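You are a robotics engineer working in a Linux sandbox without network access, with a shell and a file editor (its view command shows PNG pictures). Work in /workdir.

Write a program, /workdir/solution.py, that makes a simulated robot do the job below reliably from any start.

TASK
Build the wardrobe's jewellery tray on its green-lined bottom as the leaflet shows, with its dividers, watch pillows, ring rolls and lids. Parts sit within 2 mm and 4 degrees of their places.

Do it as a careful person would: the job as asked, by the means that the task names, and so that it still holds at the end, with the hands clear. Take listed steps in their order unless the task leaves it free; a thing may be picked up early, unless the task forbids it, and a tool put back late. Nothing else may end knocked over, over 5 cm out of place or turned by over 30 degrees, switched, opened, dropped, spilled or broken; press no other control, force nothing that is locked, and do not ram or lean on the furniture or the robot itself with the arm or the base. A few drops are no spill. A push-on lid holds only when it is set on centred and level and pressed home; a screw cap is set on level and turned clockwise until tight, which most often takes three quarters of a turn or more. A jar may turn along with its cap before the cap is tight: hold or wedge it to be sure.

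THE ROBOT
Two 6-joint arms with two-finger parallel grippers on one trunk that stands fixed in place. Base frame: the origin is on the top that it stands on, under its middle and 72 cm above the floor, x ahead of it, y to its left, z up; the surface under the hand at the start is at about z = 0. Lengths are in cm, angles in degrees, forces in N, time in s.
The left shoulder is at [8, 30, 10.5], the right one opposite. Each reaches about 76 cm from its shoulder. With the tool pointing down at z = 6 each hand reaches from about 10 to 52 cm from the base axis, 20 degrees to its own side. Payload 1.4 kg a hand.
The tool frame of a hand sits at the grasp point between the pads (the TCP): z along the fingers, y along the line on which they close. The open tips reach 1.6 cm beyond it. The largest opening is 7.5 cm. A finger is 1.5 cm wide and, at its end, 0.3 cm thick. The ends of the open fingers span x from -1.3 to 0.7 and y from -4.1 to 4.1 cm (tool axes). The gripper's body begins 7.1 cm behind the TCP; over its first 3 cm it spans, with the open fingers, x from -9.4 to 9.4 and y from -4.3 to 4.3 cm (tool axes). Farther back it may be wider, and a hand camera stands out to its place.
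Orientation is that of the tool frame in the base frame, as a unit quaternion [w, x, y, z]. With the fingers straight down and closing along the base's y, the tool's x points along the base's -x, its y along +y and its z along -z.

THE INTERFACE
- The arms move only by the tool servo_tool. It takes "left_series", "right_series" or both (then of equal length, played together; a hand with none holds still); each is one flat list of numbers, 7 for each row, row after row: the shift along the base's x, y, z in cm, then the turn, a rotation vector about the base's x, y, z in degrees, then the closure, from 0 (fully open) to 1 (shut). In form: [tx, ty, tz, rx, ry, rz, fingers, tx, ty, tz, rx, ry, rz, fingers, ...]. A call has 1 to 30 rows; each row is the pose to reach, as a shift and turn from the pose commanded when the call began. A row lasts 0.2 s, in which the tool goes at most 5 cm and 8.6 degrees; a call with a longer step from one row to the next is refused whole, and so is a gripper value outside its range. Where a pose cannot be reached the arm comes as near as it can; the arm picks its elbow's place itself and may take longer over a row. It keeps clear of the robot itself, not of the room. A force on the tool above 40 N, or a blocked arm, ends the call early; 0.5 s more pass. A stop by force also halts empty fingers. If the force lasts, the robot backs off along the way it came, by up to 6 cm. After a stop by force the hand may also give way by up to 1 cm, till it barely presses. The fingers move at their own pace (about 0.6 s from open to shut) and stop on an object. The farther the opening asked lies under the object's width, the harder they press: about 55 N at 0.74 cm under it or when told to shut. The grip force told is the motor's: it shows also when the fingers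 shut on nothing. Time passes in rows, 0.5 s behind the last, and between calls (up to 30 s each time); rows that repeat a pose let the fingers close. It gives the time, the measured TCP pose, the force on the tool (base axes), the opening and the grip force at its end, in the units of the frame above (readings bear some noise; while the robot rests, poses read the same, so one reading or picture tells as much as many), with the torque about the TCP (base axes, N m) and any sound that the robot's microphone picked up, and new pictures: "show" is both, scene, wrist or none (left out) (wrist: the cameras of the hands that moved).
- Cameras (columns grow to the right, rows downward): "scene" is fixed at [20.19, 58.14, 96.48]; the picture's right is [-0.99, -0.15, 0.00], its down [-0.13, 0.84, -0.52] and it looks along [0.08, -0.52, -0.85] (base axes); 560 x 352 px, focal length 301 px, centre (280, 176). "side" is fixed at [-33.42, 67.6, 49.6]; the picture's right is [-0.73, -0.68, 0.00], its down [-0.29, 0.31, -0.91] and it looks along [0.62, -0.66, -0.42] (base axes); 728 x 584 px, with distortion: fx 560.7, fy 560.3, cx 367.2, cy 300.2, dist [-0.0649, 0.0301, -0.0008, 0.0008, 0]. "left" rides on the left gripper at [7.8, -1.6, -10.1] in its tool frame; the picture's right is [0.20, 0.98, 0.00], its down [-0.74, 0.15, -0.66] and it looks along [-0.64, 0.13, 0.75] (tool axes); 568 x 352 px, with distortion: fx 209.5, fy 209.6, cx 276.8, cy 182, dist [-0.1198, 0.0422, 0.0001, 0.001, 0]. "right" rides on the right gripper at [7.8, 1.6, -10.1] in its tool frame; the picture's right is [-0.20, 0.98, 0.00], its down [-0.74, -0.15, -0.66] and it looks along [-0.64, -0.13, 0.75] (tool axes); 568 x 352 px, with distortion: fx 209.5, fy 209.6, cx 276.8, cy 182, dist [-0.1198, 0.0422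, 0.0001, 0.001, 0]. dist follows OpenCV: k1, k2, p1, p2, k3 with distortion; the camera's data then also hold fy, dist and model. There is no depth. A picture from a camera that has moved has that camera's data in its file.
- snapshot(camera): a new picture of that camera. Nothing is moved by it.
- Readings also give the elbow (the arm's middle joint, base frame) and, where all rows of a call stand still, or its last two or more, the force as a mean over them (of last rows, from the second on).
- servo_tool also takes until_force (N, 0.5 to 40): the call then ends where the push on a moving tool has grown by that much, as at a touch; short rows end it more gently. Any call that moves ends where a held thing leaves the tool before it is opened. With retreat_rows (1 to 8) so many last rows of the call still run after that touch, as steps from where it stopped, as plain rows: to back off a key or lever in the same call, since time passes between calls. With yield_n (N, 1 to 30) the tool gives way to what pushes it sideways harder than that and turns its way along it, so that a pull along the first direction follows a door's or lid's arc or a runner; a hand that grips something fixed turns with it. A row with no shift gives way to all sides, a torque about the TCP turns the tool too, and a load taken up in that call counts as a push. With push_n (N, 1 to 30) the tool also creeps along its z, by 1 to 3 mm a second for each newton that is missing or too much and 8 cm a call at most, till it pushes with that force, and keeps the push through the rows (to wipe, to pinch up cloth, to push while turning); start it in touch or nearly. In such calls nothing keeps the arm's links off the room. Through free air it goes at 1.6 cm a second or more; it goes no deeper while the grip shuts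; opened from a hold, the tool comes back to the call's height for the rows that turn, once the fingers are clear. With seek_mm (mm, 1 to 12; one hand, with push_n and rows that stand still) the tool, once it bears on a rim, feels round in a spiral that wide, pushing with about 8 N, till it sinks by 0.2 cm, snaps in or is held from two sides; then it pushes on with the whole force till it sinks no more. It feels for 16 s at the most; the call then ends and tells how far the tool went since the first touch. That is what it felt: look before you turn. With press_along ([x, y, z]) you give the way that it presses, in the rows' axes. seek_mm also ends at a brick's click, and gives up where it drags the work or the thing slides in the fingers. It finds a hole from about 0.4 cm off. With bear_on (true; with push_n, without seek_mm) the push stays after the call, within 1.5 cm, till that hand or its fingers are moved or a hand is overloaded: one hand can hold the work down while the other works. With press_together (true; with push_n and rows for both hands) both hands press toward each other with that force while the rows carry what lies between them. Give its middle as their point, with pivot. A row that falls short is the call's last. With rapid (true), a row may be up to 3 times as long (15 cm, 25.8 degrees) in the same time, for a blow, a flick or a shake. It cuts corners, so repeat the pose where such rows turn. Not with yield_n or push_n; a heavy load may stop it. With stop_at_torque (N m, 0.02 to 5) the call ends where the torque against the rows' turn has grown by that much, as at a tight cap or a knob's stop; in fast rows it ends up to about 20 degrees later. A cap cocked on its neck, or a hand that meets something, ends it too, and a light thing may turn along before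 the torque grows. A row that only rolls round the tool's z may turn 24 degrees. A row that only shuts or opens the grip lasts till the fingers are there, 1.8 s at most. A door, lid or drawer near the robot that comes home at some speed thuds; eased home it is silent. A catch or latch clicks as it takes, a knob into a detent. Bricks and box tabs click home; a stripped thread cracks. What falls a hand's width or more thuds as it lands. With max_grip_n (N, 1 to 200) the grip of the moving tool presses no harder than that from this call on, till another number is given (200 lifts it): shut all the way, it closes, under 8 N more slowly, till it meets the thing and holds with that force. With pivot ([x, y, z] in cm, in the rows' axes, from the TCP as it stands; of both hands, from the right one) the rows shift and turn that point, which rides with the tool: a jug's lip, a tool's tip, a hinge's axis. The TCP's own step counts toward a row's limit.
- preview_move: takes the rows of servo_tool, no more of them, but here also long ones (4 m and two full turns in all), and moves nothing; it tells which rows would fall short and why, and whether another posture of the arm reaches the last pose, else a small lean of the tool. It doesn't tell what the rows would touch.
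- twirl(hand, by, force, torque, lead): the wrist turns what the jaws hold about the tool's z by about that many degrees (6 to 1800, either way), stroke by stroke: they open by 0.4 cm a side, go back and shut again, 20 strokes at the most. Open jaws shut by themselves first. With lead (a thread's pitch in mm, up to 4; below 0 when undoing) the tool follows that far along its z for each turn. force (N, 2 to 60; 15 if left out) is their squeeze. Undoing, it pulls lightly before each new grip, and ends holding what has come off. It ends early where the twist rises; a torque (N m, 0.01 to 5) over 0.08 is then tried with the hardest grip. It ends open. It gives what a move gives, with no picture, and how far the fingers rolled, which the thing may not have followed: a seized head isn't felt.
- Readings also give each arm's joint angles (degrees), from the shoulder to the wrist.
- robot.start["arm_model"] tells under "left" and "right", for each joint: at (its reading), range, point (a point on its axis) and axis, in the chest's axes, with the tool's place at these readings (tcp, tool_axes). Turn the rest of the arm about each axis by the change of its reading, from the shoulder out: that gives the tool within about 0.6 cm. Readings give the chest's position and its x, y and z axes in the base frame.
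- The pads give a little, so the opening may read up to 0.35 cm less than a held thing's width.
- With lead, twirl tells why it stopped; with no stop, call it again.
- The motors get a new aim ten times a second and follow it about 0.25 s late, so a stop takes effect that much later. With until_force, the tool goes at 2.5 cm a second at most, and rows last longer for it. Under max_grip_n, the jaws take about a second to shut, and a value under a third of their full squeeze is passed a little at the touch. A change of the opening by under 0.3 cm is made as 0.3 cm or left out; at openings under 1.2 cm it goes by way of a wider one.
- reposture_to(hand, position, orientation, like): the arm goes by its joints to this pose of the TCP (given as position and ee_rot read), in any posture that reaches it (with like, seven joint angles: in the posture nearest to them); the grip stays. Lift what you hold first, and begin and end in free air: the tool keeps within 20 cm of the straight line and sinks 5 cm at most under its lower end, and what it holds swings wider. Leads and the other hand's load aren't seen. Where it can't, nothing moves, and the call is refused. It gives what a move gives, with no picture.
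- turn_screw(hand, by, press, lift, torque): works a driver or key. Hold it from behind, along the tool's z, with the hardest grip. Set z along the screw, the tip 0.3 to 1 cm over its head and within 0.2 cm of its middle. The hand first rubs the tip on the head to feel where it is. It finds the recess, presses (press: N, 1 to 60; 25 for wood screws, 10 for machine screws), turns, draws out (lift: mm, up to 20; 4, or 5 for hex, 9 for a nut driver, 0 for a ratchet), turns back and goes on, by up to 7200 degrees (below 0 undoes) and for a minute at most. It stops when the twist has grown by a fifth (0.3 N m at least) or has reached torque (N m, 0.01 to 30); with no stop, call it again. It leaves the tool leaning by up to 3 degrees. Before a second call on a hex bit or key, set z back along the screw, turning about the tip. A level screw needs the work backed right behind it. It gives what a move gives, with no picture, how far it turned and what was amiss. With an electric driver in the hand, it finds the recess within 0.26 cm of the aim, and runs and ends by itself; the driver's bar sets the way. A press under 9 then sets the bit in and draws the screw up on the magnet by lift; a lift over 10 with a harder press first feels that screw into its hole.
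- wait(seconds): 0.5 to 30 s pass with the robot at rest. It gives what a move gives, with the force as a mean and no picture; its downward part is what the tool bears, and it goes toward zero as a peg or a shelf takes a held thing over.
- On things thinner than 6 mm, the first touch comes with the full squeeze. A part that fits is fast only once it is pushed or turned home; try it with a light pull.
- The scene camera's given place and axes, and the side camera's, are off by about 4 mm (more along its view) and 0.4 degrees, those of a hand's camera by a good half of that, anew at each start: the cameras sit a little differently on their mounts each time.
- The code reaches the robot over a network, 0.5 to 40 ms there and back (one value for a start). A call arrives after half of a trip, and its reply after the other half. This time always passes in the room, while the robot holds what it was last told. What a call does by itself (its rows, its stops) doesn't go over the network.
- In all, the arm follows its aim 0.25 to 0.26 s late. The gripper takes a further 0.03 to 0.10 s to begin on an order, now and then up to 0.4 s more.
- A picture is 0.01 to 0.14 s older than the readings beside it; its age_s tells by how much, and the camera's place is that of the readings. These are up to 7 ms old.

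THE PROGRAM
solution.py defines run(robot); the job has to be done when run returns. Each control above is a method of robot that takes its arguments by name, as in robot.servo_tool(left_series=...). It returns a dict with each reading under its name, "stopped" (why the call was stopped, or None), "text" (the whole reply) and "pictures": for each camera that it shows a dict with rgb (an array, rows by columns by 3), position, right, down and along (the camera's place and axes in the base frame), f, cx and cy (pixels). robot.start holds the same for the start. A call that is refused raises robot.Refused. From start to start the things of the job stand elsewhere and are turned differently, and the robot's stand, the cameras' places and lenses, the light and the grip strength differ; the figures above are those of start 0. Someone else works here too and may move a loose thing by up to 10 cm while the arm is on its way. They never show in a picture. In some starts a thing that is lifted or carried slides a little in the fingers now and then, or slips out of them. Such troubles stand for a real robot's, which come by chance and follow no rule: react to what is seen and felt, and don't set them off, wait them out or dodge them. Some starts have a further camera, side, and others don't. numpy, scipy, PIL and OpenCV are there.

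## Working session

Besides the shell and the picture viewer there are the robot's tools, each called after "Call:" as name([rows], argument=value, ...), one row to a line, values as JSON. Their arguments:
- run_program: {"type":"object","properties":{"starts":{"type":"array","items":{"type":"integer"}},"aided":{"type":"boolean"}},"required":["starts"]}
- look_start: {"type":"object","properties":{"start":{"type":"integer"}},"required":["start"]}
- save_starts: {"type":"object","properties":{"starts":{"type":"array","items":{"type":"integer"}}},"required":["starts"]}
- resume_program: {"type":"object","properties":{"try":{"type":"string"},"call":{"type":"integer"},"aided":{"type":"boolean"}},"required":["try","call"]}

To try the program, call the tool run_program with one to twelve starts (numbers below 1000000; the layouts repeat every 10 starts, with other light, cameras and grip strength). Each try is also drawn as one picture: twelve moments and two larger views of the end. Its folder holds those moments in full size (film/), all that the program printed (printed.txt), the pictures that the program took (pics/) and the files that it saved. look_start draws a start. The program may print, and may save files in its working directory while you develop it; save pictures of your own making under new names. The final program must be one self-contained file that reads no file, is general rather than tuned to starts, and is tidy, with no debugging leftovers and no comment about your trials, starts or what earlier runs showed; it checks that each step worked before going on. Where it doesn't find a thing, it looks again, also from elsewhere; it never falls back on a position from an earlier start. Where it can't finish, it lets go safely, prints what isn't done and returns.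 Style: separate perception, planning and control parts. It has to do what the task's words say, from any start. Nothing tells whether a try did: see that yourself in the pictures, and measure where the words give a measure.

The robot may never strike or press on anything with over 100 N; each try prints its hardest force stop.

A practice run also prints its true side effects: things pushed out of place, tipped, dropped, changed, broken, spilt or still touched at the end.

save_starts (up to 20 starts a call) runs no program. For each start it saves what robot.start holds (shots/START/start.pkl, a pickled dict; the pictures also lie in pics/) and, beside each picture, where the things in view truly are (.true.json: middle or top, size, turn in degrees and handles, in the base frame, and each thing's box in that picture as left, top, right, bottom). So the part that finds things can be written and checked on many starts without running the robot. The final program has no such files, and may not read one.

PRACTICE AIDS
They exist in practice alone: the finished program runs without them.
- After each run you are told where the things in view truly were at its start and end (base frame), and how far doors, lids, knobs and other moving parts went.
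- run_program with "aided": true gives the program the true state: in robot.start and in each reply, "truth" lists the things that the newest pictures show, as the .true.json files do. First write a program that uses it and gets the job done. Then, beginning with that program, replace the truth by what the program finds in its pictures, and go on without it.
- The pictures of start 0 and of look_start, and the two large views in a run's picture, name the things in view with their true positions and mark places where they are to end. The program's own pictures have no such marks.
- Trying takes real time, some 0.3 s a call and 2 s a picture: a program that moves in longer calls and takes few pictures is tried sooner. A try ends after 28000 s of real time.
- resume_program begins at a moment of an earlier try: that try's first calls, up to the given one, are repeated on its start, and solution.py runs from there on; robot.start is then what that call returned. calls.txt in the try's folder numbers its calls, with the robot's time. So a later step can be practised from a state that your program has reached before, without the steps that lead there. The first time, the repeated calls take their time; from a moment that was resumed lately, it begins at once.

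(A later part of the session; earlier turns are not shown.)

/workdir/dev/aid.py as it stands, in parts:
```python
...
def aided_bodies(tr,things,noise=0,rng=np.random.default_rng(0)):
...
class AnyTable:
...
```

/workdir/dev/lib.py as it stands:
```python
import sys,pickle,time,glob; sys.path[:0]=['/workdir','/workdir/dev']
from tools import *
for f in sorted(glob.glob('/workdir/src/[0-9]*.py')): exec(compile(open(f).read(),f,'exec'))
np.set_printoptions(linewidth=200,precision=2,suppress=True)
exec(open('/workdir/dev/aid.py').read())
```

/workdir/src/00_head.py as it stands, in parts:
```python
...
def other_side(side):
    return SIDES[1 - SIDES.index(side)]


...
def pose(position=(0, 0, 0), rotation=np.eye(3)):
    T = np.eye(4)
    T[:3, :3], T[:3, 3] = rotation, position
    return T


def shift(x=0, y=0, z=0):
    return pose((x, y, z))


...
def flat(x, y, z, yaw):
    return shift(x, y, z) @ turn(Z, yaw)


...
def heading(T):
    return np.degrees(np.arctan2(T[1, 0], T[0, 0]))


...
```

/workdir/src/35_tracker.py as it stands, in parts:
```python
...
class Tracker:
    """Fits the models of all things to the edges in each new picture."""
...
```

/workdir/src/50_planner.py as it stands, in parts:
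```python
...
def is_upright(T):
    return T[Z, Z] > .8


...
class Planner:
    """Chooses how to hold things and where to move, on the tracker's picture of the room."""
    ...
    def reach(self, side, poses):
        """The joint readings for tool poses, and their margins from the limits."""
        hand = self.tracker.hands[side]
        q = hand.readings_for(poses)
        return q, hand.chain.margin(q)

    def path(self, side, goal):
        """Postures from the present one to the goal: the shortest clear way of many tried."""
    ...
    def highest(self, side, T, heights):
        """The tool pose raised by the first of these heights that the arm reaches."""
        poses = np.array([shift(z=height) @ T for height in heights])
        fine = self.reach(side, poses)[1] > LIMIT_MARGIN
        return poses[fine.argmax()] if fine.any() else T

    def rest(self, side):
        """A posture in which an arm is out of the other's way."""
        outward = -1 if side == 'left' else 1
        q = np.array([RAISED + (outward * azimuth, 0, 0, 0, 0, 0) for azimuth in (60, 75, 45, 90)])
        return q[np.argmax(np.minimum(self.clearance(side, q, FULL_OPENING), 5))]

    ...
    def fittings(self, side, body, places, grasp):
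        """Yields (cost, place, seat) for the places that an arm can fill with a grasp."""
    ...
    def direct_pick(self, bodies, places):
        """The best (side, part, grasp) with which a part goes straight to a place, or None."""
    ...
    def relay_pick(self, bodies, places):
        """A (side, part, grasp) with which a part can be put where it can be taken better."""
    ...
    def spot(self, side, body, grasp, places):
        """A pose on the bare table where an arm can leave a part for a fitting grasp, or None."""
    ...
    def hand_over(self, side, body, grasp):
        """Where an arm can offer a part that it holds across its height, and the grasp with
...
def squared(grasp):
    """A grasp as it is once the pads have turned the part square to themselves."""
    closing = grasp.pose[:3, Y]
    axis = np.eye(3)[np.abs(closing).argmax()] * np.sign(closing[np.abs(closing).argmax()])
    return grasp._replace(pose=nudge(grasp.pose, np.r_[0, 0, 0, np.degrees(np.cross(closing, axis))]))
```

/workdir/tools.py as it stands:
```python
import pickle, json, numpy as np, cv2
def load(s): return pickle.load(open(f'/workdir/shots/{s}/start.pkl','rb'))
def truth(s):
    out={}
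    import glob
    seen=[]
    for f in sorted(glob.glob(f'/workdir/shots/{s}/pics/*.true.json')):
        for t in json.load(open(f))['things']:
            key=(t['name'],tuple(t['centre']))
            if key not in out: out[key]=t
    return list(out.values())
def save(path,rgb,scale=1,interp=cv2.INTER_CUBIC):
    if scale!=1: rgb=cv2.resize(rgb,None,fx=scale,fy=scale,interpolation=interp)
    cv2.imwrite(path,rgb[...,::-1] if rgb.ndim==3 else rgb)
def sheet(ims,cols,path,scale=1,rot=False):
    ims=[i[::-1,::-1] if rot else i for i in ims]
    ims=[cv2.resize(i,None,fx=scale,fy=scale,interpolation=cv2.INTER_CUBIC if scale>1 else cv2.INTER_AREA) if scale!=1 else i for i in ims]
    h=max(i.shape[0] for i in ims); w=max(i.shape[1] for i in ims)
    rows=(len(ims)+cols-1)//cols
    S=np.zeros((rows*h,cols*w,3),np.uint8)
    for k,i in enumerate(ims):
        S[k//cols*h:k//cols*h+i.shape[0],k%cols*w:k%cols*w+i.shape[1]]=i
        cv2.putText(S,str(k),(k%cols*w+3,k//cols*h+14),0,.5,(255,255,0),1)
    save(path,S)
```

View /workdir/tmp/a.png

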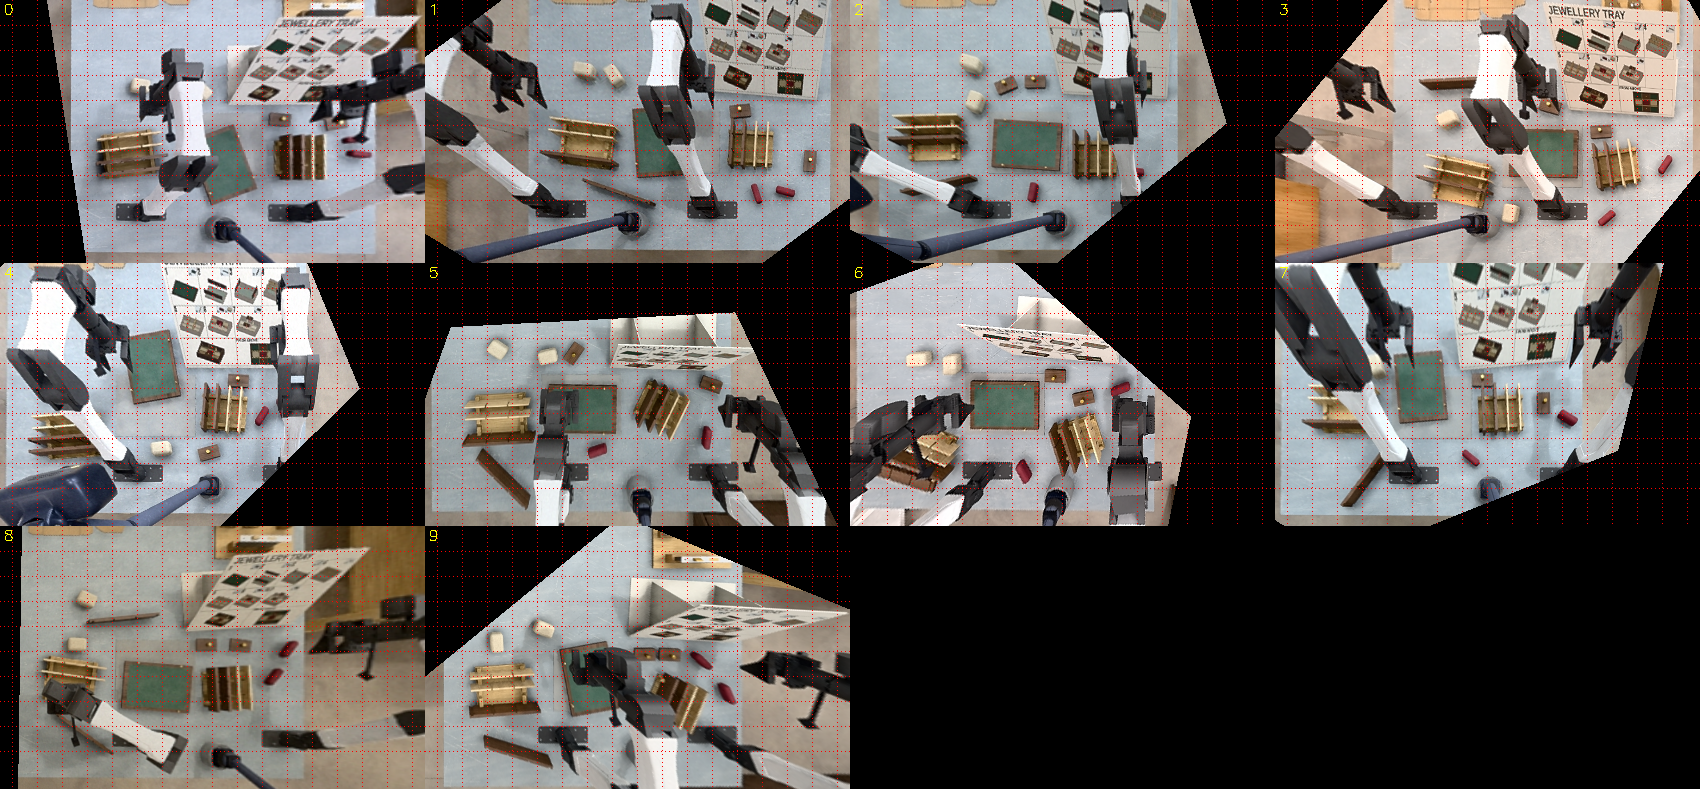

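```bash
cd /workdir; cat >> dev/aid.py <<'E'
LEAF={0:(60.5,-27,-90),1:(63.5,-50,-93),2:(63.5,-19,-90),3:(58,-53,-95),4:(59.9,-10,-90),5:(61,-11,-92),6:(60.5,-11,-100),7:(60,-9,-85),8:(61,-11,-90),9:(56.3,-17.4,-93)}
TRAYS=[(25,-2),(32,-9),(32,13),(29,-23),(48,25),(32,22.5),(33,22.5),(41,27),(26,23),(29,20)]
def layout_of(things):
    c=[t for t in things if 'bottom' in t['name']][0]['centre'][:2]
    return int(np.argmin(norm(np.array(TRAYS)-c,axis=1)))
def with_leaflet(things):
    x,y,a=LEAF[layout_of(things)]
    return [t for t in things if t['name']!='leaflet']+[dict(name='leaflet',centre=[x,y,11.8],yaw=a,tilt=0,foot_top_z=[0,23])]
E
cat > dev/t10.py <<'E'
exec(open('/workdir/dev/lib.py').read())
for s in map(int,sys.argv[1:]):
    st=load(s); tr=Tracker(st); aided_bodies(tr,with_leaflet(truth(s)+truth(s+10)))
    pl=Planner(tr); pl.tray=[b for b in tr.bodies if b.kind==BOTTOM][0]; pl.bare_table=AnyTable(); t0=time.time(); out=[]
    if s==4: pl.tray.value=flat(36,23,.3,-169)
    if s==7: pl.tray.value=flat(36,27,.3,5)
    for side in SIDES: tr.hands[side].joints=pl.rest(side)
    def go(side,T):
        q,m=pl.reach(side,T); h=tr.hands[side]; path=pl.path(side,q); h.joints=q
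        return path
    for kind,places in PLACES.items():
        places=list(places); todo=[b for b in tr.bodies if b.kind==kind]
        for it in range(8):
            if not places: break
            try:
                p=pl.direct_pick(todo,places); tag=''
                if not p: p=pl.relay_pick(todo,places); tag='*'
                if not p: out.append('NO %s'%kind); break
                side,body,g=p; h=tr.hands[side]; tr.hands[other_side(side)].joints=pl.rest(other_side(side)); h.opening=g.opening
                T=body.pose@g.pose; go(side,pl.highest(side,T@shift(z=-g.depth),(4,2,0))); up=is_upright(body.pose)
                h.joints=pl.reach(side,pl.highest(side,T,(6.5,5,3.5,2.2)))[0]; g=squared(g); body.parent=h; body.value=inv(g.pose); h.opening=g.width
                if not up:
                    offer,g2=pl.hand_over(side,body,g); go(side,offer@g.pose); side=other_side(side); h=tr.hands[side]; h.opening=g2.opening; go(side,offer@g2.pose@shift(z=-5)); tag+='H'
                    h.joints=pl.reach(side,offer@g2.pose)[0]; g=g2; body.parent=h; body.value=inv(g.pose); tr.hands[other_side(side)].joints=pl.rest(other_side(side))
                if tag:
                    S=pl.spot(side,body,g,places); go(side,pl.highest(side,S@g.pose,(5,3.5,2.2))); body.parent=None; body.value=S; tag+='(%d,%d,%d)'%(*S[:2,3],heading(S))
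                else:
                    c,place,seat=next(pl.fittings(side,body,places,g)); go(side,pl.tray.pose@shift(z=ENTRY[kind]+1.3)@seat@g.pose)
                    body.parent=pl.tray; body.value=seat; places=[p for p in places if p is not place]; todo.remove(body)
                out.append('%s:%s%d%s'%(''.join(w[0] for w in kind.split()),side[0].upper(),np.degrees(np.arccos(min(1,abs(g.pose[2,2])))).round(),tag))
            except Trouble as e: out.append(str(e)); break
    print(s,'%.0fs'%(time.time()-t0),*out)
E
export OMP_NUM_THREADS=1; (python dev/t10.py 0 1 2 3 4 2>&1 | tail -12 > /tmp/o1 &  python dev/t10.py 5 6 7 8 9 2>&1 | tail -12 > /tmp/o2; wait); cat /tmp/o1 /tmp/o2
```

```text
0 6s lw:L0 lw:L0 sw:R0 sw:R10 ld:L0 ld:L0 sd:R0 sd:R0 rr:R0 rr:R0 wp:L10 wp:L20 l:R0 l:R0
1 8s lw:R0 lw:R10 sw:R0 sw:R10 ld:L0*(10,4,-89) ld:R0 NO long divider sd:R0 NO short divider rr:R0 rr:R0 wp:L0*(12,8,10) wp:R0 wp:L20*(13,8,109) wp:R10 l:R0 l:R0
2 11s lw:L0 lw:L0 sw:L0 sw:R0 ld:L0*(18,43,-57) ld:L0 ld:L0*(15,43,-68) ld:L0 sd:R0*(9,-7,94) sd:L0 sd:R0*(12,-6,101) sd:L0 rr:L0 rr:R20 wp:L0 wp:L30*(15,46,-24) wp:L0 l:L0 l:L30
3 10s lw:R0 lw:L20*(22,50,-14) lw:L20 sw:R0 sw:R0 ld:R0 ld:L0*(31,9,-103) ld:R0 sd:R0 sd:R0*(42,-4,-68) sd:R0 rr:R0 rr:R10 wp:R0 wp:R40 l:R0 l:R0
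4 10s lw:L0 lw:L0 sw:L0 sw:L10 ld:L0 ld:L0*(38,42,-154) ld:L0 sd:R0*(15,-17,119) sd:L10 sd:R0*(13,-16,112) sd:L10 rr:R0*(12,-10,-5) rr:L0 rr:R0*(12,-10,-176) rr:L0 wp:L0 wp:L0 l:L0 l:R0*(11,1,-90) l:L0
5 11s lw:L0 lw:L0 sw:L10 sw:L10 ld:L0 ld:L0 sd:R0*(12,6,114) sd:L0 sd:R0*(9,3,95) sd:L0 rr:L0 rr:R0*(16,3,-20) rr:L0 wp:L0 wp:L20*(13,0,112) wp:L0 l:L10 l:R0*(17,1,156) l:L0
Traceback (most recent call last):
  File "/workdir/dev/t10.py", line 26, in <module>
    S=pl.spot(side,body,g,places); go(side,pl.highest(side,S@g.pose,(5,3.5,2.2))); body.parent=None; body.value=S; tag+='(%d,%d,%d)'%(*S[:2,3],heading(S))
                                                           ~^~~~~~~
ValueError: matmul: Input operand 0 does not have enough dimensions (has 0, gufunc core with signature (n?,k),(k,m?)->(n?,m?) requires 1)
```

```bash
cd /workdir; ls -la . src dev | head -70; wc -l src/*.py dev/*.py
```

```text
.:
total 64
drwxr-xr-x  9 agent agent 4096 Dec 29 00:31 .
drwxr-xr-x 22 root  root  4096 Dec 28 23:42 ..
-rw-r--r--  1 agent agent 1715 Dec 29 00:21 body.py
drwxr-xr-x  2 agent agent 4096 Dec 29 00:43 dev
-rw-r--r--  1 agent agent 1596 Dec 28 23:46 exlib.py
-rw-r--r--  1 agent agent 1467 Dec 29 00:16 exlib2.py
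-rw-r--r--  1 agent agent 1324 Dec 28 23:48 kin.py
drwxr-xr-x  2 agent agent 4096 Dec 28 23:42 pics
drwxr-xr-x 11 agent agent 4096 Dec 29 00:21 runs
drwxr-xr-x 22 agent agent 4096 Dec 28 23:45 shots
-rw-r--r--  1 agent agent 6151 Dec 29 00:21 solution.py
drwxr-xr-x  2 agent agent 4096 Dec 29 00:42 src
drwxr-xr-x  3 agent agent 4096 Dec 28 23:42 start0
drwxr-xr-x  2 agent agent 4096 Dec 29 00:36 tmp
-rw-r--r--  1 agent agent 1170 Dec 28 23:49 tools.py

dev:
total 76
drwxr-xr-x 2 agent agent  4096 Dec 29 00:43 .
drwxr-xr-x 9 agent agent  4096 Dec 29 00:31 ..
-rw-r--r-- 1 agent agent  2660 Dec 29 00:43 aid.py
-rw-r--r-- 1 agent agent 10265 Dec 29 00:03 core0.py
-rw-r--r-- 1 agent agent  2642 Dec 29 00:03 geom.py
-rw-r--r-- 1 agent agent   285 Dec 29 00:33 lib.py
-rw-r--r-- 1 agent agent  1064 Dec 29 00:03 t1.py
-rw-r--r-- 1 agent agent  2418 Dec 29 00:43 t10.py
-rw-r--r-- 1 agent agent  4302 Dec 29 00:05 t2.py
-rw-r--r-- 1 agent agent  2171 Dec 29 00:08 t3.py
-rw-r--r-- 1 agent agent  2642 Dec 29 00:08 t4.py
-rw-r--r-- 1 agent agent  1325 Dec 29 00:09 t5.py
-rw-r--r-- 1 agent agent  1709 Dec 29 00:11 t6.py
-rw-r--r-- 1 agent agent  1480 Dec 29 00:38 t7.py
-rw-r--r-- 1 agent agent  2367 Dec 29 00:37 t8.py
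-rw-r--r-- 1 agent agent   851 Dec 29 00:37 t9.py

src:
total 72
drwxr-xr-x 2 agent agent  4096 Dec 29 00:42 .
drwxr-xr-x 9 agent agent  4096 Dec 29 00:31 ..
-rw-r--r-- 1 agent agent  2935 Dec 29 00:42 00_head.py
-rw-r--r-- 1 agent agent  7024 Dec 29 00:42 10_kit.py
-rw-r--r-- 1 agent agent  6275 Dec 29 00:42 20_arm_model.py
-rw-r--r-- 1 agent agent 10758 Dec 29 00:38 30_pictures.py
-rw-r--r-- 1 agent agent 14377 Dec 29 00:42 35_tracker.py
-rw-r--r-- 1 agent agent 16146 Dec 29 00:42 50_planner.py
  111 src/00_head.py
  158 src/10_kit.py
  124 src/20_arm_model.py
  195 src/30_pictures.py
  304 src/35_tracker.py
  292 src/50_planner.py
   36 dev/aid.py
  172 dev/core0.py
   40 dev/geom.py
    5 dev/lib.py
   18 dev/t1.py
   32 dev/t10.py
   69 dev/t2.py
   30 dev/t3.py
   41 dev/t4.py
   22 dev/t5.py
   26 dev/t6.py
   26 dev/t7.py
   34 dev/t8.py
   15 dev/t9.py
 1750 total
```

```bash
cd /workdir; cat src/00_head.py src/10_kit.py
```

```text
"""Builds the jewellery tray with two arms.

The file has four parts: models (geometry, the kit, the arms), perception (finding and
tracking things in the pictures), planning (grasps and paths) and control (the moves
and the job). Lengths are in cm, angles in degrees, and poses are 4 x 4 matrices.
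"""
import itertools
from collections import namedtuple
from functools import cached_property
from types import SimpleNamespace

import cv2
import numpy as np
from scipy import ndimage
from scipy.spatial import ConvexHull
from scipy.spatial.distance import cdist
from scipy.spatial.transform import Rotation

SIDES = ('left', 'right')
X, Y, Z = range(3)
norm = np.linalg.norm


class Trouble(Exception):
    """A step did not work out."""


def other_side(side):
    return SIDES[1 - SIDES.index(side)]


# ======================================================================================
# Models: poses
# ======================================================================================

def rot(vector):
    return cv2.Rodrigues(np.radians(np.asarray(vector, float)))[0]


def rotvec(matrix):
    return Rotation.from_matrix(matrix).as_rotvec(degrees=True)


def pose(position=(0, 0, 0), rotation=np.eye(3)):
    T = np.eye(4)
    T[:3, :3], T[:3, 3] = rotation, position
    return T


def shift(x=0, y=0, z=0):
    return pose((x, y, z))


def turn(axis, angles):
    """The rotation about one axis, for one angle or for an array of them."""
    angles = np.radians(angles)
    i, j = (axis + 1) % 3, (axis + 2) % 3
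    T = np.zeros(np.shape(angles) + (4, 4))
    T[..., axis, axis] = T[..., 3, 3] = 1
    T[..., i, i] = T[..., j, j] = np.cos(angles)
    T[..., j, i] = np.sin(angles)
    T[..., i, j] = -T[..., j, i]
    return T


def flat(x, y, z, yaw):
    return shift(x, y, z) @ turn(Z, yaw)


def inv(T):
    return np.linalg.inv(T)


def apply(T, points):
    return np.asarray(points, float) @ T[:3, :3].T + T[:3, 3]


def apply_each(poses, points):
    return points @ np.swapaxes(poses[..., :3, :3], -1, -2) + poses[..., None, :3, 3]


def nudge(T, step):
    """Shifts a pose and turns it about its own origin, both in its parent's axes."""
    return pose(T[:3, 3] + step[:3], rot(step[3:]) @ T[:3, :3])


def difference(A, B):
    """The step that nudges pose B onto pose A."""
    return np.r_[A[:3, 3] - B[:3, 3], rotvec(A[:3, :3] @ B[:3, :3].T)]


def between(A, B, shares):
    """Poses on the straight way from A to B."""
    step = difference(B, A)
    return np.array([nudge(A, share * step) for share in shares])


def screws(axes, origin):
    """Turns a nudge in these axes about this origin into a twist about the base origin."""
    return np.block([[axes, np.radians(np.cross(origin, axes.T).T)], [np.zeros((3, 3)), axes]])


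def heading(T):
    return np.degrees(np.arctan2(T[1, 0], T[0, 0]))


def grid(*axes):
    return np.array(list(itertools.product(*axes)), float)


DOWN = turn(Y, 180)


# ======================================================================================
# Models: the kit
# ======================================================================================

TABLE, WALNUT, GREEN, PINE, RED, CREAM, BRASS, UNKNOWN = range(8)


class Solid:
    """A convex piece of one material; a smooth one has no edges but its outline."""

    def __init__(self, cloud, material, smooth=False):
        hull = ConvexHull(cloud)
        self.material, self.smooth = material, smooth
        self.cloud = hull.points[hull.vertices]
        self.planes = np.unique(hull.equations.round(5), axis=0)
        self.low, self.high = self.cloud.min(0), self.cloud.max(0)

    def distance(self, points):
        """How far points are outside a box or a wedge; below zero inside."""
        beyond = points @ self.planes[:, :3].T + self.planes[:, 3]
        return norm(np.maximum(beyond, 0), axis=-1) + np.minimum(beyond.max(-1), 0)


def box(x, y, z, material):
    """A box from three ranges; a single number is a size about the origin."""
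    return Solid(grid(*[(-r / 2, r / 2) if np.isscalar(r) else r for r in (x, y, z)]), material)


def peg(x, y, rings, material):
    angles = np.linspace(0, 2 * np.pi, 16, endpoint=False)
    return Solid([(x + r * np.cos(a), y + r * np.sin(a), z) for r, z in rings for a in angles],
                 material, smooth=True)


def cushion(size, radius, material):
    corner = np.array([v for v in grid(*[(0, .42, 1)] * 3) if v.max() == 1])
    corner = np.array(size) / 2 - radius + radius * corner / norm(corner, axis=1)[:, None]
    cloud = np.vstack([corner * signs for signs in grid(*[(-1, 1)] * 3)])
    return Solid(cloud + (0, 0, size[Z] / 2), material, smooth=True)


def between_cuts(length, cuts):
    """What is left of a length after cuts (middle, width) on both sides of its middle."""
    ends = sorted(s * middle + e * width / 2 for middle, width in cuts
                  for s in (-1, 1) for e in (-1, 1))
    ends = [-length / 2, *ends, length / 2]
    return list(zip(ends[::2], ends[1::2]))


class Shape:
    """Solids that form one thing, with points along its edges."""

    def __init__(self, solids, outlined=False):
        self.solids = solids
        self.low = np.min([s.low for s in solids], 0)
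        self.high = np.max([s.high for s in solids], 0)
        self.size, self.middle = self.high - self.low, (self.high + self.low) / 2
        self.hull = box(*zip(self.low, self.high), UNKNOWN) if len(solids) > 1 or outlined \
            else solids[0]
        self.edges = self.box_edges([s for s in solids if outlined and not s.smooth])

    @staticmethod
    def box_edges(boxes, spacing=.3):
        """Rows of point and step along those edges that the joined boxes still have."""
        rows = [np.zeros((0, 6))]
        for solid, axis, corner in itertools.product(boxes, range(3), grid((0, 1), (0, 1))):
            size, across = solid.high - solid.low, [(axis + 1) % 3, (axis + 2) % 3]
            if size[axis] < .2:
                continue
            count = max(2, int(size[axis] / spacing))
            step = np.eye(3)[axis] * size[axis] / count
            points = solid.low + np.outer(np.arange(count) + .5, step)
            points[:, across] += corner * size[across]
            around = np.full((4, count), -1)
            for materials, side in zip(around, ((-1, -1), (1, -1), (1, 1), (-1, 1))):
                probe = points.copy()
                probe[:, across] += .004 * np.array(side)
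                for other in boxes:
                    materials[((probe > other.low) & (probe < other.high)).all(1)] = other.material
            a, b, c, d = around
            level = ((a == b) & (c == d)) | ((a == d) & (b == c))
            rows.append(np.c_[points, np.tile(step, (count, 1))][~level & (around.min(0) < 0)])
        return np.unique(np.vstack(rows).round(4), axis=0)

    def corners(self):
        return grid(*zip(self.low, self.high))

    @cached_property
    def skin(self):
        """Points on the edges of the bounding box."""
        corners = self.corners()
        return np.vstack([np.linspace(a, b, 2 + int(norm(a - b) / 1.2))
                          for a, b in itertools.combinations(corners, 2) if (a != b).sum() == 1])


def wall(length, thickness, grooves):
    back, cut, front = -thickness / 2, thickness / 2 - .4, thickness / 2
    return [box(length, (back, cut), (0, 4.5), WALNUT)] + \
        [box(x, (cut, front), (0, 4.5), WALNUT) for x in between_cuts(length, grooves)]


def divider(length, notch_at, whole, notched):
    return [box(length, .6, whole, PINE)] + \
        [box(x, .6, notched, PINE) for x in between_cuts(length, [(notch_at, .68)])]


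def holder(length):
    """A plate with two combs; the boards stand in them along its x."""
    rails = [sorted(s * np.array([length / 2 - 2.3, length / 2 - .8])) for s in (-1, 1)]
    teeth = between_cuts(17.5, [(2.25, 1.), (6.75, 1.)])
    return [box(length, 17.5, (0, .6), PINE)] + [box(x, 17.5, (.6, .9), PINE) for x in rails] + \
        [box(x, y, (.9, 2.1), PINE) for x in rails for y in teeth]


FLOOR, WALL_TOP, DIVIDER_TOP = .8, 5.3, 4.4     # heights in the tray's frame
PINS = grid((-8.5, 8.5), (-8.9, 8.9), (FLOOR + 1,))

BOTTOM, LONG_WALL, SHORT_WALL, LONG_DIVIDER, SHORT_DIVIDER, ROLL, PILLOW, LID = KIT = (
    'bottom', 'long wall', 'short wall', 'long divider', 'short divider', 'ring roll',
    'watch pillow', 'lid')
LONG_HOLDER, SHORT_HOLDER, LEAFLET = 'long holder', 'short holder', 'leaflet'
BOARDS = (LONG_WALL, SHORT_WALL, LONG_DIVIDER, SHORT_DIVIDER)

# Each origin is under the thing's middle; x is along its length and grooves face +y.
SHAPES = {kind: Shape(solids, outlined=True) for kind, solids in {
    BOTTOM: [box(27, 19, (0, FLOOR), WALNUT), box(23.7, 16.5, (FLOOR, FLOOR + .04), GREEN)]
    + [peg(x, y, [(.3, FLOOR), (.3, top - .15), (.18, top)], PINE) for x, y, top in PINS],
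    LONG_WALL: wall(27, 1.2, [(12.4, 1.08), (4.2, .68)]),
    SHORT_WALL: wall(17.32, 1, [(2.9, .68)]),
    LONG_DIVIDER: divider(24.52, 4.2, (0, 1.8), (1.8, 3.6)),
    SHORT_DIVIDER: divider(17.32, 2.9, (1.8, 3.6), (0, 1.8)),
    ROLL: [cushion((7.6, 2.5, 3.2), 1.1, RED)],
    PILLOW: [cushion((7.2, 5, 3.8), 1.2, CREAM)],
    LID: [box(7.66, 4.95, (0, .4), WALNUT), box(8.3, 4.95, (.4, 1), WALNUT),
          peg(0, 0, [(.6, 1), (.6, 2.6)], BRASS)],
    LONG_HOLDER: holder(20),
    SHORT_HOLDER: holder(14),
}.items()}
SHAPES[LEAFLET] = Shape([Solid([(x, y, z) for x in (-21, 21) for y, z in (
    (-12, 0), (11.75, 0), (11.75, 23.75))], UNKNOWN)])


def pair(x, y, z, yaw):
    return [flat(x, y, z, yaw), flat(-x, -y, z, yaw + 180)]


# The places in the tray's frame, in the leaflet's order.
PLACES = {
    LONG_WALL: pair(0, -8.9, FLOOR, 0),
    SHORT_WALL: pair(12.4, 0, FLOOR, 90),
    LONG_DIVIDER: pair(0, -2.9, FLOOR, 0),
    SHORT_DIVIDER: pair(4.2, 0, FLOOR, 90),
    ROLL: pair(0, -1.28, FLOOR, 0),
    PILLOW: pair(8.2, 0, FLOOR, 0),
    LID: pair(0, -5.75, DIVIDER_TOP - .4, 0),
}
```

```bash
cd /workdir; cat src/20_arm_model.py src/30_pictures.py
```

```text
# ======================================================================================
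# Models: the arms
# ======================================================================================

class Chain:
    """Nominal kinematics of an arm: a turret, three pitch joints, a wrist yaw and a roll."""

    def __init__(self, start, side):
        model, joints = start['arm_model'][side], [0, 1, 3, 4, 5, 6]
        mirror = -np.sign(model['axis'][0][Z])
        sense, zero = np.array([mirror, 1, 1, 1, mirror, mirror]), np.array([0, 0, 0, 0, 90, 0])
        at = zero + sense * (np.array(model['at'])[joints] - zero)
        self.limits = np.sort(zero + sense * (np.array(model['range'])[joints].T - zero), 0).T
        chest = np.array(start['chest position'])
        points = np.array(model['point'])[joints] + chest
        self.base = points[0] * (1, 1, 0)
        turret = flat(*self.base, -at[0])
        _, shoulder, elbow, wrist, yaw_joint, _ = apply(inv(turret), points)
        along = rot((0, at[1:4].sum(), 0))[:, Z]
        self.shoulder = shoulder * (1, 0, 1)
        self.upper = norm(elbow - shoulder)
        self.fore = rot((0, -at[1:3].sum(), 0)) @ (elbow - wrist) * (-1, 0, -1)
        self.neck = (yaw_joint - wrist) @ along
        centre = apply(turret, wrist + self.neck * along)
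        self.tool = np.array(model['tool_axes']) @ (model['tcp'] + chest - centre)

    def links(self, q):
        """The frames of the six joints and of the tool, for one posture or many."""
        q = np.moveaxis(np.asarray(q, float), -1, 0)
        steps = (pose(self.base) @ turn(Z, -q[0]), pose(self.shoulder) @ turn(Y, q[1]),
                 shift(z=self.upper) @ turn(Y, q[2]), pose(self.fore) @ turn(Y, q[3]),
                 shift(z=self.neck) @ turn(X, 90 - q[4]), turn(Z, -q[5]), pose(self.tool))
        return list(itertools.accumulate(steps, np.matmul))

    def forward(self, q):
        return self.links(q)[-1]

    def inverse(self, T):
        """The elbow-up joint angles for tool poses; NaN where they are out of reach."""
        wrist = T[..., :3, 3] - T[..., :3, :3] @ self.tool - self.base
        azimuth = np.degrees(np.arctan2(wrist[..., Y], wrist[..., X]))
        R = turn(Z, -azimuth) @ T
        pitch = np.arctan2(R[..., 0, 2], R[..., 2, 2]) % (2 * np.pi)
        out = np.hypot(wrist[..., X], wrist[..., Y]) - self.shoulder[X] - self.neck * np.sin(pitch)
        up = wrist[..., Z] - self.shoulder[Z] - self.neck * np.cos(pitch)
        a, b = self.upper, norm(self.fore)
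        with np.errstate(invalid='ignore'):
            bend = np.arccos((out ** 2 + up ** 2 - a * a - b * b) / (2 * a * b))
        lift = np.arctan2(out, up) - np.arctan2(b * np.sin(bend), a + b * np.cos(bend))
        elbow = bend - np.arctan2(self.fore[X], self.fore[Z])
        yaw = np.arccos(np.clip(-R[..., 1, 2], -1, 1))
        roll = -np.arctan2(R[..., 1, 0], R[..., 1, 1])
        angles = (-np.radians(azimuth), lift, elbow, pitch - lift - elbow, yaw, roll)
        return np.degrees(np.stack(angles, -1))

    def margin(self, q):
        """How far postures are from a joint limit, or from having the wrist over the base."""
        room = np.minimum(q - self.limits[:, 0], self.limits[:, 1] - q).min(-1)
        out = self.links(q * (0, 1, 1, 1, 1, 1))[4][..., X, 3] - self.base[X]
        return np.nan_to_num(np.minimum(room, 3 * (out - 9)), nan=-90)

    def balls(self, q):
        """Centres of the balls of LINK_BALLS, for one posture or many."""
        frames = np.stack(self.links(q), -3)[..., LINK_BALLS[:, 0].astype(int), :3, :]
        return (frames[..., :3] @ LINK_BALLS[:, 1:4, None])[..., 0] + frames[..., 3]


def row_of_balls(link, start, end, radius, count):
    return np.c_[np.full(count, link), np.linspace(start, end, count), np.full(count, radius)]


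# Balls that enclose an arm behind its fingers: link, centre in that link's frame, radius.
LINK_BALLS = np.vstack([
    row_of_balls(0, (0, 0, 2.5), (1, 0, 9), 5.3, 3),
    row_of_balls(1, (0, 0, 4), (0, 0, 20), 4.2, 5),
    row_of_balls(2, (0, 0, 0), (-5, 0, 3), 5.5, 2),
    row_of_balls(2, (-6, 0, 7), (-6, 0, 21), 3.8, 5),
    row_of_balls(3, (0, 0, 0), (0, 0, 7), 5, 3),
    row_of_balls(4, (-6, 0, 0), (0, 0, 3), 4.6, 2),
    row_of_balls(6, (-6.5, -2.2, -10), (-6.5, 2.2, -10), 3.4, 2),
    row_of_balls(6, (-2.5, -2.2, -10), (-2.5, 2.2, -10), 3.4, 2),
    row_of_balls(6, (1.5, 0, -12), (5, 0, -12), 2.2, 2),
    row_of_balls(6, (8, 0, -11), (8, 0, -11), 3.4, 1),
])
BALL_RADII = LINK_BALLS[:, 4]
MAST_BALLS = np.vstack([(0, 0, 2, 6), row_of_balls(0, (0, 0, 7), (-12, 0, 48), 4, 10)[:, 1:]])

# Cuts through a finger in the tool frame: z, least x, greatest x, thickness.
FINGER_CUTS = ((1.55, -.8, .6, .22), (-2, -3.3, .9, .6), (-5.5, -5, 1.2, 2.4),
               (-7.3, -5.5, 1.2, 2.4))
FINGERTIP = FINGER_CUTS[0][0]
FULL_OPENING = 7.5
RAISED = np.array([0, -22, 98, 72, 90, 0.])     # a posture with the hand high and drawn in


def finger_points(opening):
    """Points on the outline of both fingers, in the tool frame."""
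    points = []
    for a, b in zip(FINGER_CUTS, FINGER_CUTS[1:-1]):
        for z, low, high, thickness in np.linspace(a, b, 4, endpoint=False):
            outer = opening / 2 + thickness
            across = np.linspace(low, high, 2 + int((high - low) / .8))
            points.append(grid(across, (-outer, outer), (z,)))
    return np.vstack(points)


def gripper_shape(side, opening, grow=.25):
    """What the gripper hides from a camera, drawn slightly too large."""
    mirror = 1 if side == 'left' else -1
    solids = [Solid([(x, sign * (opening / 2 + y), z + grow) for z, low, high, thickness in cuts
                     for x in (low - grow, high + grow) for y in (-.6 * grow, thickness + grow)],
                    UNKNOWN)
              for sign in (-1, 1) for cuts in zip(FINGER_CUTS, FINGER_CUTS[1:])]
    rack = mirror * (opening / 2 + np.array([-3.8, 2]))
    solids.append(Solid(grid((-1.5, .7), rack, (-8, -6.1)), UNKNOWN))
    solids.append(Solid(grid((-9, .1), (-5.8 * mirror, 5.4 * mirror), (-14, -6.9)), UNKNOWN))
    return Shape(solids)


def read_pose(reply, side):
    w, x, y, z = reply[side + '_ee_rot']
    return pose(reply[side + '_position'], Rotation.from_quat((x, y, z, w)).as_matrix())


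# ======================================================================================
# Perception: pictures
# ======================================================================================

# Colours as shares of the bare table's: brightness L, warmth R - B and tint R + B - 2 G.
# Each row: mean and spread of L; then, for warmth and tint, value at L = 0, slope and spread.
COLOURS = np.array([
    (.9, .25, .03, -.02, .05, 0, 0, .016),            # TABLE
    (.41, .2, .222, .05, .055, -.012, .127, .022),    # WALNUT
    (.5, .13, -.036, 0, .035, -.09, -.25, .04),       # GREEN
    (.7, .3, .28, .183, .06, -.071, .015, .025),      # PINE
    (.39, .16, .255, .353, .07, .325, .434, .08),     # RED
    (.96, .3, .105, .157, .032, -.032, -.005, .016),  # CREAM
    (.6, .35, .377, .359, .08, -.053, -.204, .04),    # BRASS
    (.18, .13, .035, 0, .035, 0, .02, .018),          # UNKNOWN, mostly the gripper's black
], np.float32)


def material_odds(light, warmth, tint):
    odds = np.dstack([np.exp(-.5 * (((light - l0) / ls) ** 2 + ((warmth - w0 - w1 * light) / ws) ** 2
                                    + ((tint - t0 - t1 * light) / ts) ** 2)) / (ls * ws * ts)
                      for l0, ls, w0, w1, ws, t0, t1, ts in COLOURS])
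    return odds / (odds.sum(2, keepdims=True) + 5)


def sample(image, uv):
    """The image's channels at pixel positions of shape (rows, columns, 2)."""
    parts = [cv2.remap(np.ascontiguousarray(image[..., i:i + 4]), uv.astype(np.float32), None,
                       cv2.INTER_LINEAR, borderMode=cv2.BORDER_REPLICATE)
             for i in range(0, image.shape[2], 4)]
    return np.dstack(parts)


def camera_pose(picture):
    u, _, v = np.linalg.svd(np.array([picture['right'], picture['down'], picture['along']]).T)
    return pose(picture['position'], u @ v)


class View:
    """A picture with its lens, its pose and, for each pixel, the odds of each material."""

    def __init__(self, picture, whites):
        self.rgb = picture['rgb'].astype(np.float32)
        self.size = np.array(self.rgb.shape[1::-1])
        self.pose = camera_pose(picture)
        self.focal = np.array([picture['f'], picture.get('fy', picture['f'])], float)
        self.centre = np.array([picture['cx'], picture['cy']]) - .5
        self.distortion = np.array(picture.get('dist', np.zeros(5)), float)
        smooth = cv2.GaussianBlur(self.rgb, (0, 0), .6)
        red, green, blue = cv2.split(smooth / self.table_colour(smooth, whites))
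        self.warmth = red - blue
        self.materials = material_odds((red + green + blue) / 3, self.warmth, red + blue - 2 * green)

    def table_colour(self, image, whites):
        """The bare table's colour: the bluest common grey where the table should be. Its hue
        is pooled with that in the camera's earlier pictures, to which it is added."""
        uv, depth = self.project(grid(np.arange(3, 55, 1.), np.arange(-55, 55, 1.), (0,)))
        u, v = uv[self.inside(uv) & (depth > 1)].astype(int).T
        seen = image[v, u]
        hue = seen / (seen.mean(1, keepdims=True) + 1)
        grey = (seen.mean(1) > 100) & (np.abs(hue - 1) < .11).all(1)
        if grey.sum() > 60:
            warmth = hue[grey, 0] - hue[grey, 2]
            whites.append(np.median(seen[grey][warmth < np.percentile(warmth, 20) + .04], 0))
        known = np.array(whites or [(180, 180, 180)], np.float32)
        return np.median(known / known.mean(1, keepdims=True), 0) * known[-1].mean()

    def project(self, points):
        local = (points - self.pose[:3, 3]) @ self.pose[:3, :3]
        x, y = np.moveaxis(np.clip(local[..., :2] / np.maximum(local[..., 2:], 1e-3), -3, 3), -1, 0)
        k1, k2, p1, p2, k3 = self.distortion
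        r = x * x + y * y
        gain = 1 + r * (k1 + r * (k2 + r * k3))
        bent = np.stack([x * gain + 2 * p1 * x * y + p2 * (r + 2 * x * x),
                         y * gain + 2 * p2 * x * y + p1 * (r + 2 * y * y)], -1)
        return bent * self.focal + self.centre, local[..., 2]

    def rays(self, uv):
        """The rays through pixels, each as long as one unit of depth."""
        lens = np.array([[self.focal[0], 0, self.centre[0]], [0, self.focal[1], self.centre[1]],
                         [0, 0, 1]])
        xy = cv2.undistortPointsIter(np.ascontiguousarray(uv, float).reshape(-1, 1, 2), lens,
                                     self.distortion, None, None, (3, 20, 1e-7)).reshape(-1, 2)
        return np.c_[xy, np.ones(len(xy))] @ self.pose[:3, :3].T

    def inside(self, uv, border=1):
        return ((uv > border) & (uv < self.size - 1 - border)).all(-1)


# What a camera may see: placed shapes, and balls (x, y, z, radius) that only hide things.
Scene = namedtuple('Scene', 'things balls')


def cast(origin, rays, scene):
    """What rays meet first: depth, index of the thing, material and normal."""
    count = len(rays)
    depth, normal = np.full(count, 1e4), np.zeros((count, 3))
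    thing, material = np.full(count, -1), np.full(count, -1)
    for index, (shape, T) in enumerate(scene.things):
        start, local = apply(inv(T), origin), rays @ T[:3, :3] + 1e-9
        a, b = (shape.low - start) / local, (shape.high - start) / local
        enter, leave = np.minimum(a, b).max(1), np.maximum(a, b).min(1)
        near = np.flatnonzero((enter < leave) & (leave > 0) & (enter < depth))
        for solid in shape.solids if len(near) else ():
            slope = local[near] @ solid.planes[:, :3].T + 1e-12
            reach = -(solid.planes[:, :3] @ start + solid.planes[:, 3]) / slope
            entries = np.where(slope < 0, reach, -1e9)
            enter, leave = entries.max(1), np.where(slope > 0, reach, 1e9).min(1)
            met = (enter < leave) & (enter > 0) & (enter < depth[near])
            hit = near[met]
            depth[hit], thing[hit], material[hit] = enter[met], index, solid.material
            normal[hit] = 0 if solid.smooth else \
                solid.planes[entries[met].argmax(1), :3] @ T[:3, :3].T
    centres, lengths = scene.balls[:, :3] - origin, (rays ** 2).sum(1)[:, None]
    closest = rays @ centres.T / lengths
    within = (centres ** 2).sum(1) - closest ** 2 * lengths < scene.balls[:, 3] ** 2
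    hidden = (within & (closest > 0) & (closest < depth[:, None])).any(1)
    depth[hidden], thing[hidden], material[hidden] = 0, -1, UNKNOWN
    return depth, thing, material, normal


def outline(view, shape, T):
    """Rows of point, step and smoothness along a thing's edges and curved outlines."""
    rows = [np.c_[shape.edges, np.zeros(len(shape.edges))]]
    for solid in shape.solids:
        seen = apply(inv(view.pose) @ T, solid.cloud) if solid.smooth else None
        if seen is not None and seen[:, Z].min() > 1:
            order = cv2.convexHull((seen[:, :2] / seen[:, 2:]).astype(np.float32),
                                   returnPoints=False)[:, 0]
            for a, b in zip(solid.cloud[order], solid.cloud[np.roll(order, -1)]):
                count = max(1, int(norm(b - a) / .3))
                step = (b - a) / count
                rows.append(np.c_[a + np.outer(np.arange(count) + .5, step),
                                  np.tile([*step, 1], (count, 1))])
    return np.vstack(rows)


def expected_edges(view, scene, count):
    """The edge points of the scene's first things that should show in a view."""
    rows = []
    for index, (shape, T) in enumerate(scene.things[:count]):
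        edge = outline(view, shape, T)
        points = apply(T, edge[:, :3])
        uv, depth = view.project(points)
        step = 10 * (view.project(points + .1 * edge[:, 3:6] @ T[:3, :3].T)[0] - uv)
        length = norm(step, axis=1) + 1e-9
        thinned = np.diff(np.floor(np.cumsum(np.minimum(length / 3, 1))), prepend=0) > 0
        keep = (depth > 2) & view.inside(uv, 4) & (length > .2) & thinned
        rows.append(np.c_[np.full(len(uv), index), points, uv, step[:, ::-1] * (-1, 1)
                          / length[:, None], depth, edge[:, 6]][keep])
    rows = np.vstack(rows)
    if not len(rows):
        return None
    owner, uv, across, depth = rows[:, 0].astype(int), rows[:, 4:6], rows[:, 6:8], rows[:, 8]
    probes = uv[:, None] + np.array([-2.2, -.3, .3, 2.2])[:, None] * across[:, None]
    met, thing, material, normal = [a.reshape(len(rows), 4, *a.shape[1:]) for a in
                                    cast(view.pose[:3, 3], view.rays(probes), scene)]
    slack = np.where(rows[:, 9] > 0, 1.2, .15 + .012 * depth)
    own = ((thing == owner[:, None]) & (np.abs(met - depth[:, None]) < slack[:, None]))[:, 1:3]
    alike = (np.diff(material) == 0) & (np.abs(np.diff(normal, axis=1)).sum(2) < .3)
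    shows = own.any(1) & (met[:, 1:3].min(1) > depth - slack) & ~alike[:, 1] \
        & (material != UNKNOWN).all(1)
    lit = (normal[:, ::3, Z] > .7) & (thing[:, ::3] == owner[:, None])
    same = material[:, 0] == material[:, 3]
    worth = np.where(alike[:, 0] & alike[:, 2], 1, .15) * np.where(same & ~lit.any(1), .15, 1) \
        * np.where(rows[:, 3] < .45, .15, 1)
    edges = dict(owner=owner, point=rows[:, 1:4], uv=uv, across=across, depth=depth, worth=worth,
                 material=material[:, ::3], brighter=same * np.diff(lit.astype(int))[:, 0])
    return SimpleNamespace(**{k: v[shows] for k, v in edges.items()}) if shows.any() else None


def edge_scores(view, edges, reach):
    """Looks across each expected edge in steps of half a pixel. Gives for each step how well
    the picture shows this edge there (0 to 1), and the exact offset at which it does."""
    half = int(2 * reach) + 4
    offsets = np.arange(-half, half + 1) / 2
    line = edges.uv[:, None] + offsets[:, None] * edges.across[:, None]
    along = (edges.across[:, ::-1] * (1, -1))[:, None]
    profile = sum(sample(view.rgb, line + d * along) for d in (-1, 0, 1)) / 3
    slope = norm(profile[:, 3:-1] - profile[:, 1:-3] + .7 * (profile[:, 4:] - profile[:, :-4]),
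                 axis=2) / 2.4
    a, b, c = slope[:, 1:-3], slope[:, 2:-2], slope[:, 3:-1]
    odds, rows = sample(view.materials, line), np.arange(len(line))
    before, after = (np.where(this[:, None] >= 0, odds[rows, :, this], 1 - odds[rows, :, other])
                     for this, other in (edges.material.T, edges.material.T[::-1]))
    light = profile.sum(2) + 1
    contrast = (light[:, 8:] - light[:, :-8]) / (light[:, 8:] + light[:, :-8])
    score = ((b >= a) & (b > c) & (b > 3.5)) * b / (b + 12) \
        * (.08 + before[:, :-8]) * (.08 + after[:, 8:]) \
        * np.where(contrast * edges.brighter[:, None] < 0, .15, 1)
    peak = np.clip(.25 * (a - c) / np.minimum(a - 2 * b + c, -1e-6), -.5, .5)
    exact = offsets[4:-4] + peak + .39 * contrast       # blur moves edges to their dark side
    return np.minimum(1, score / .3), exact
```

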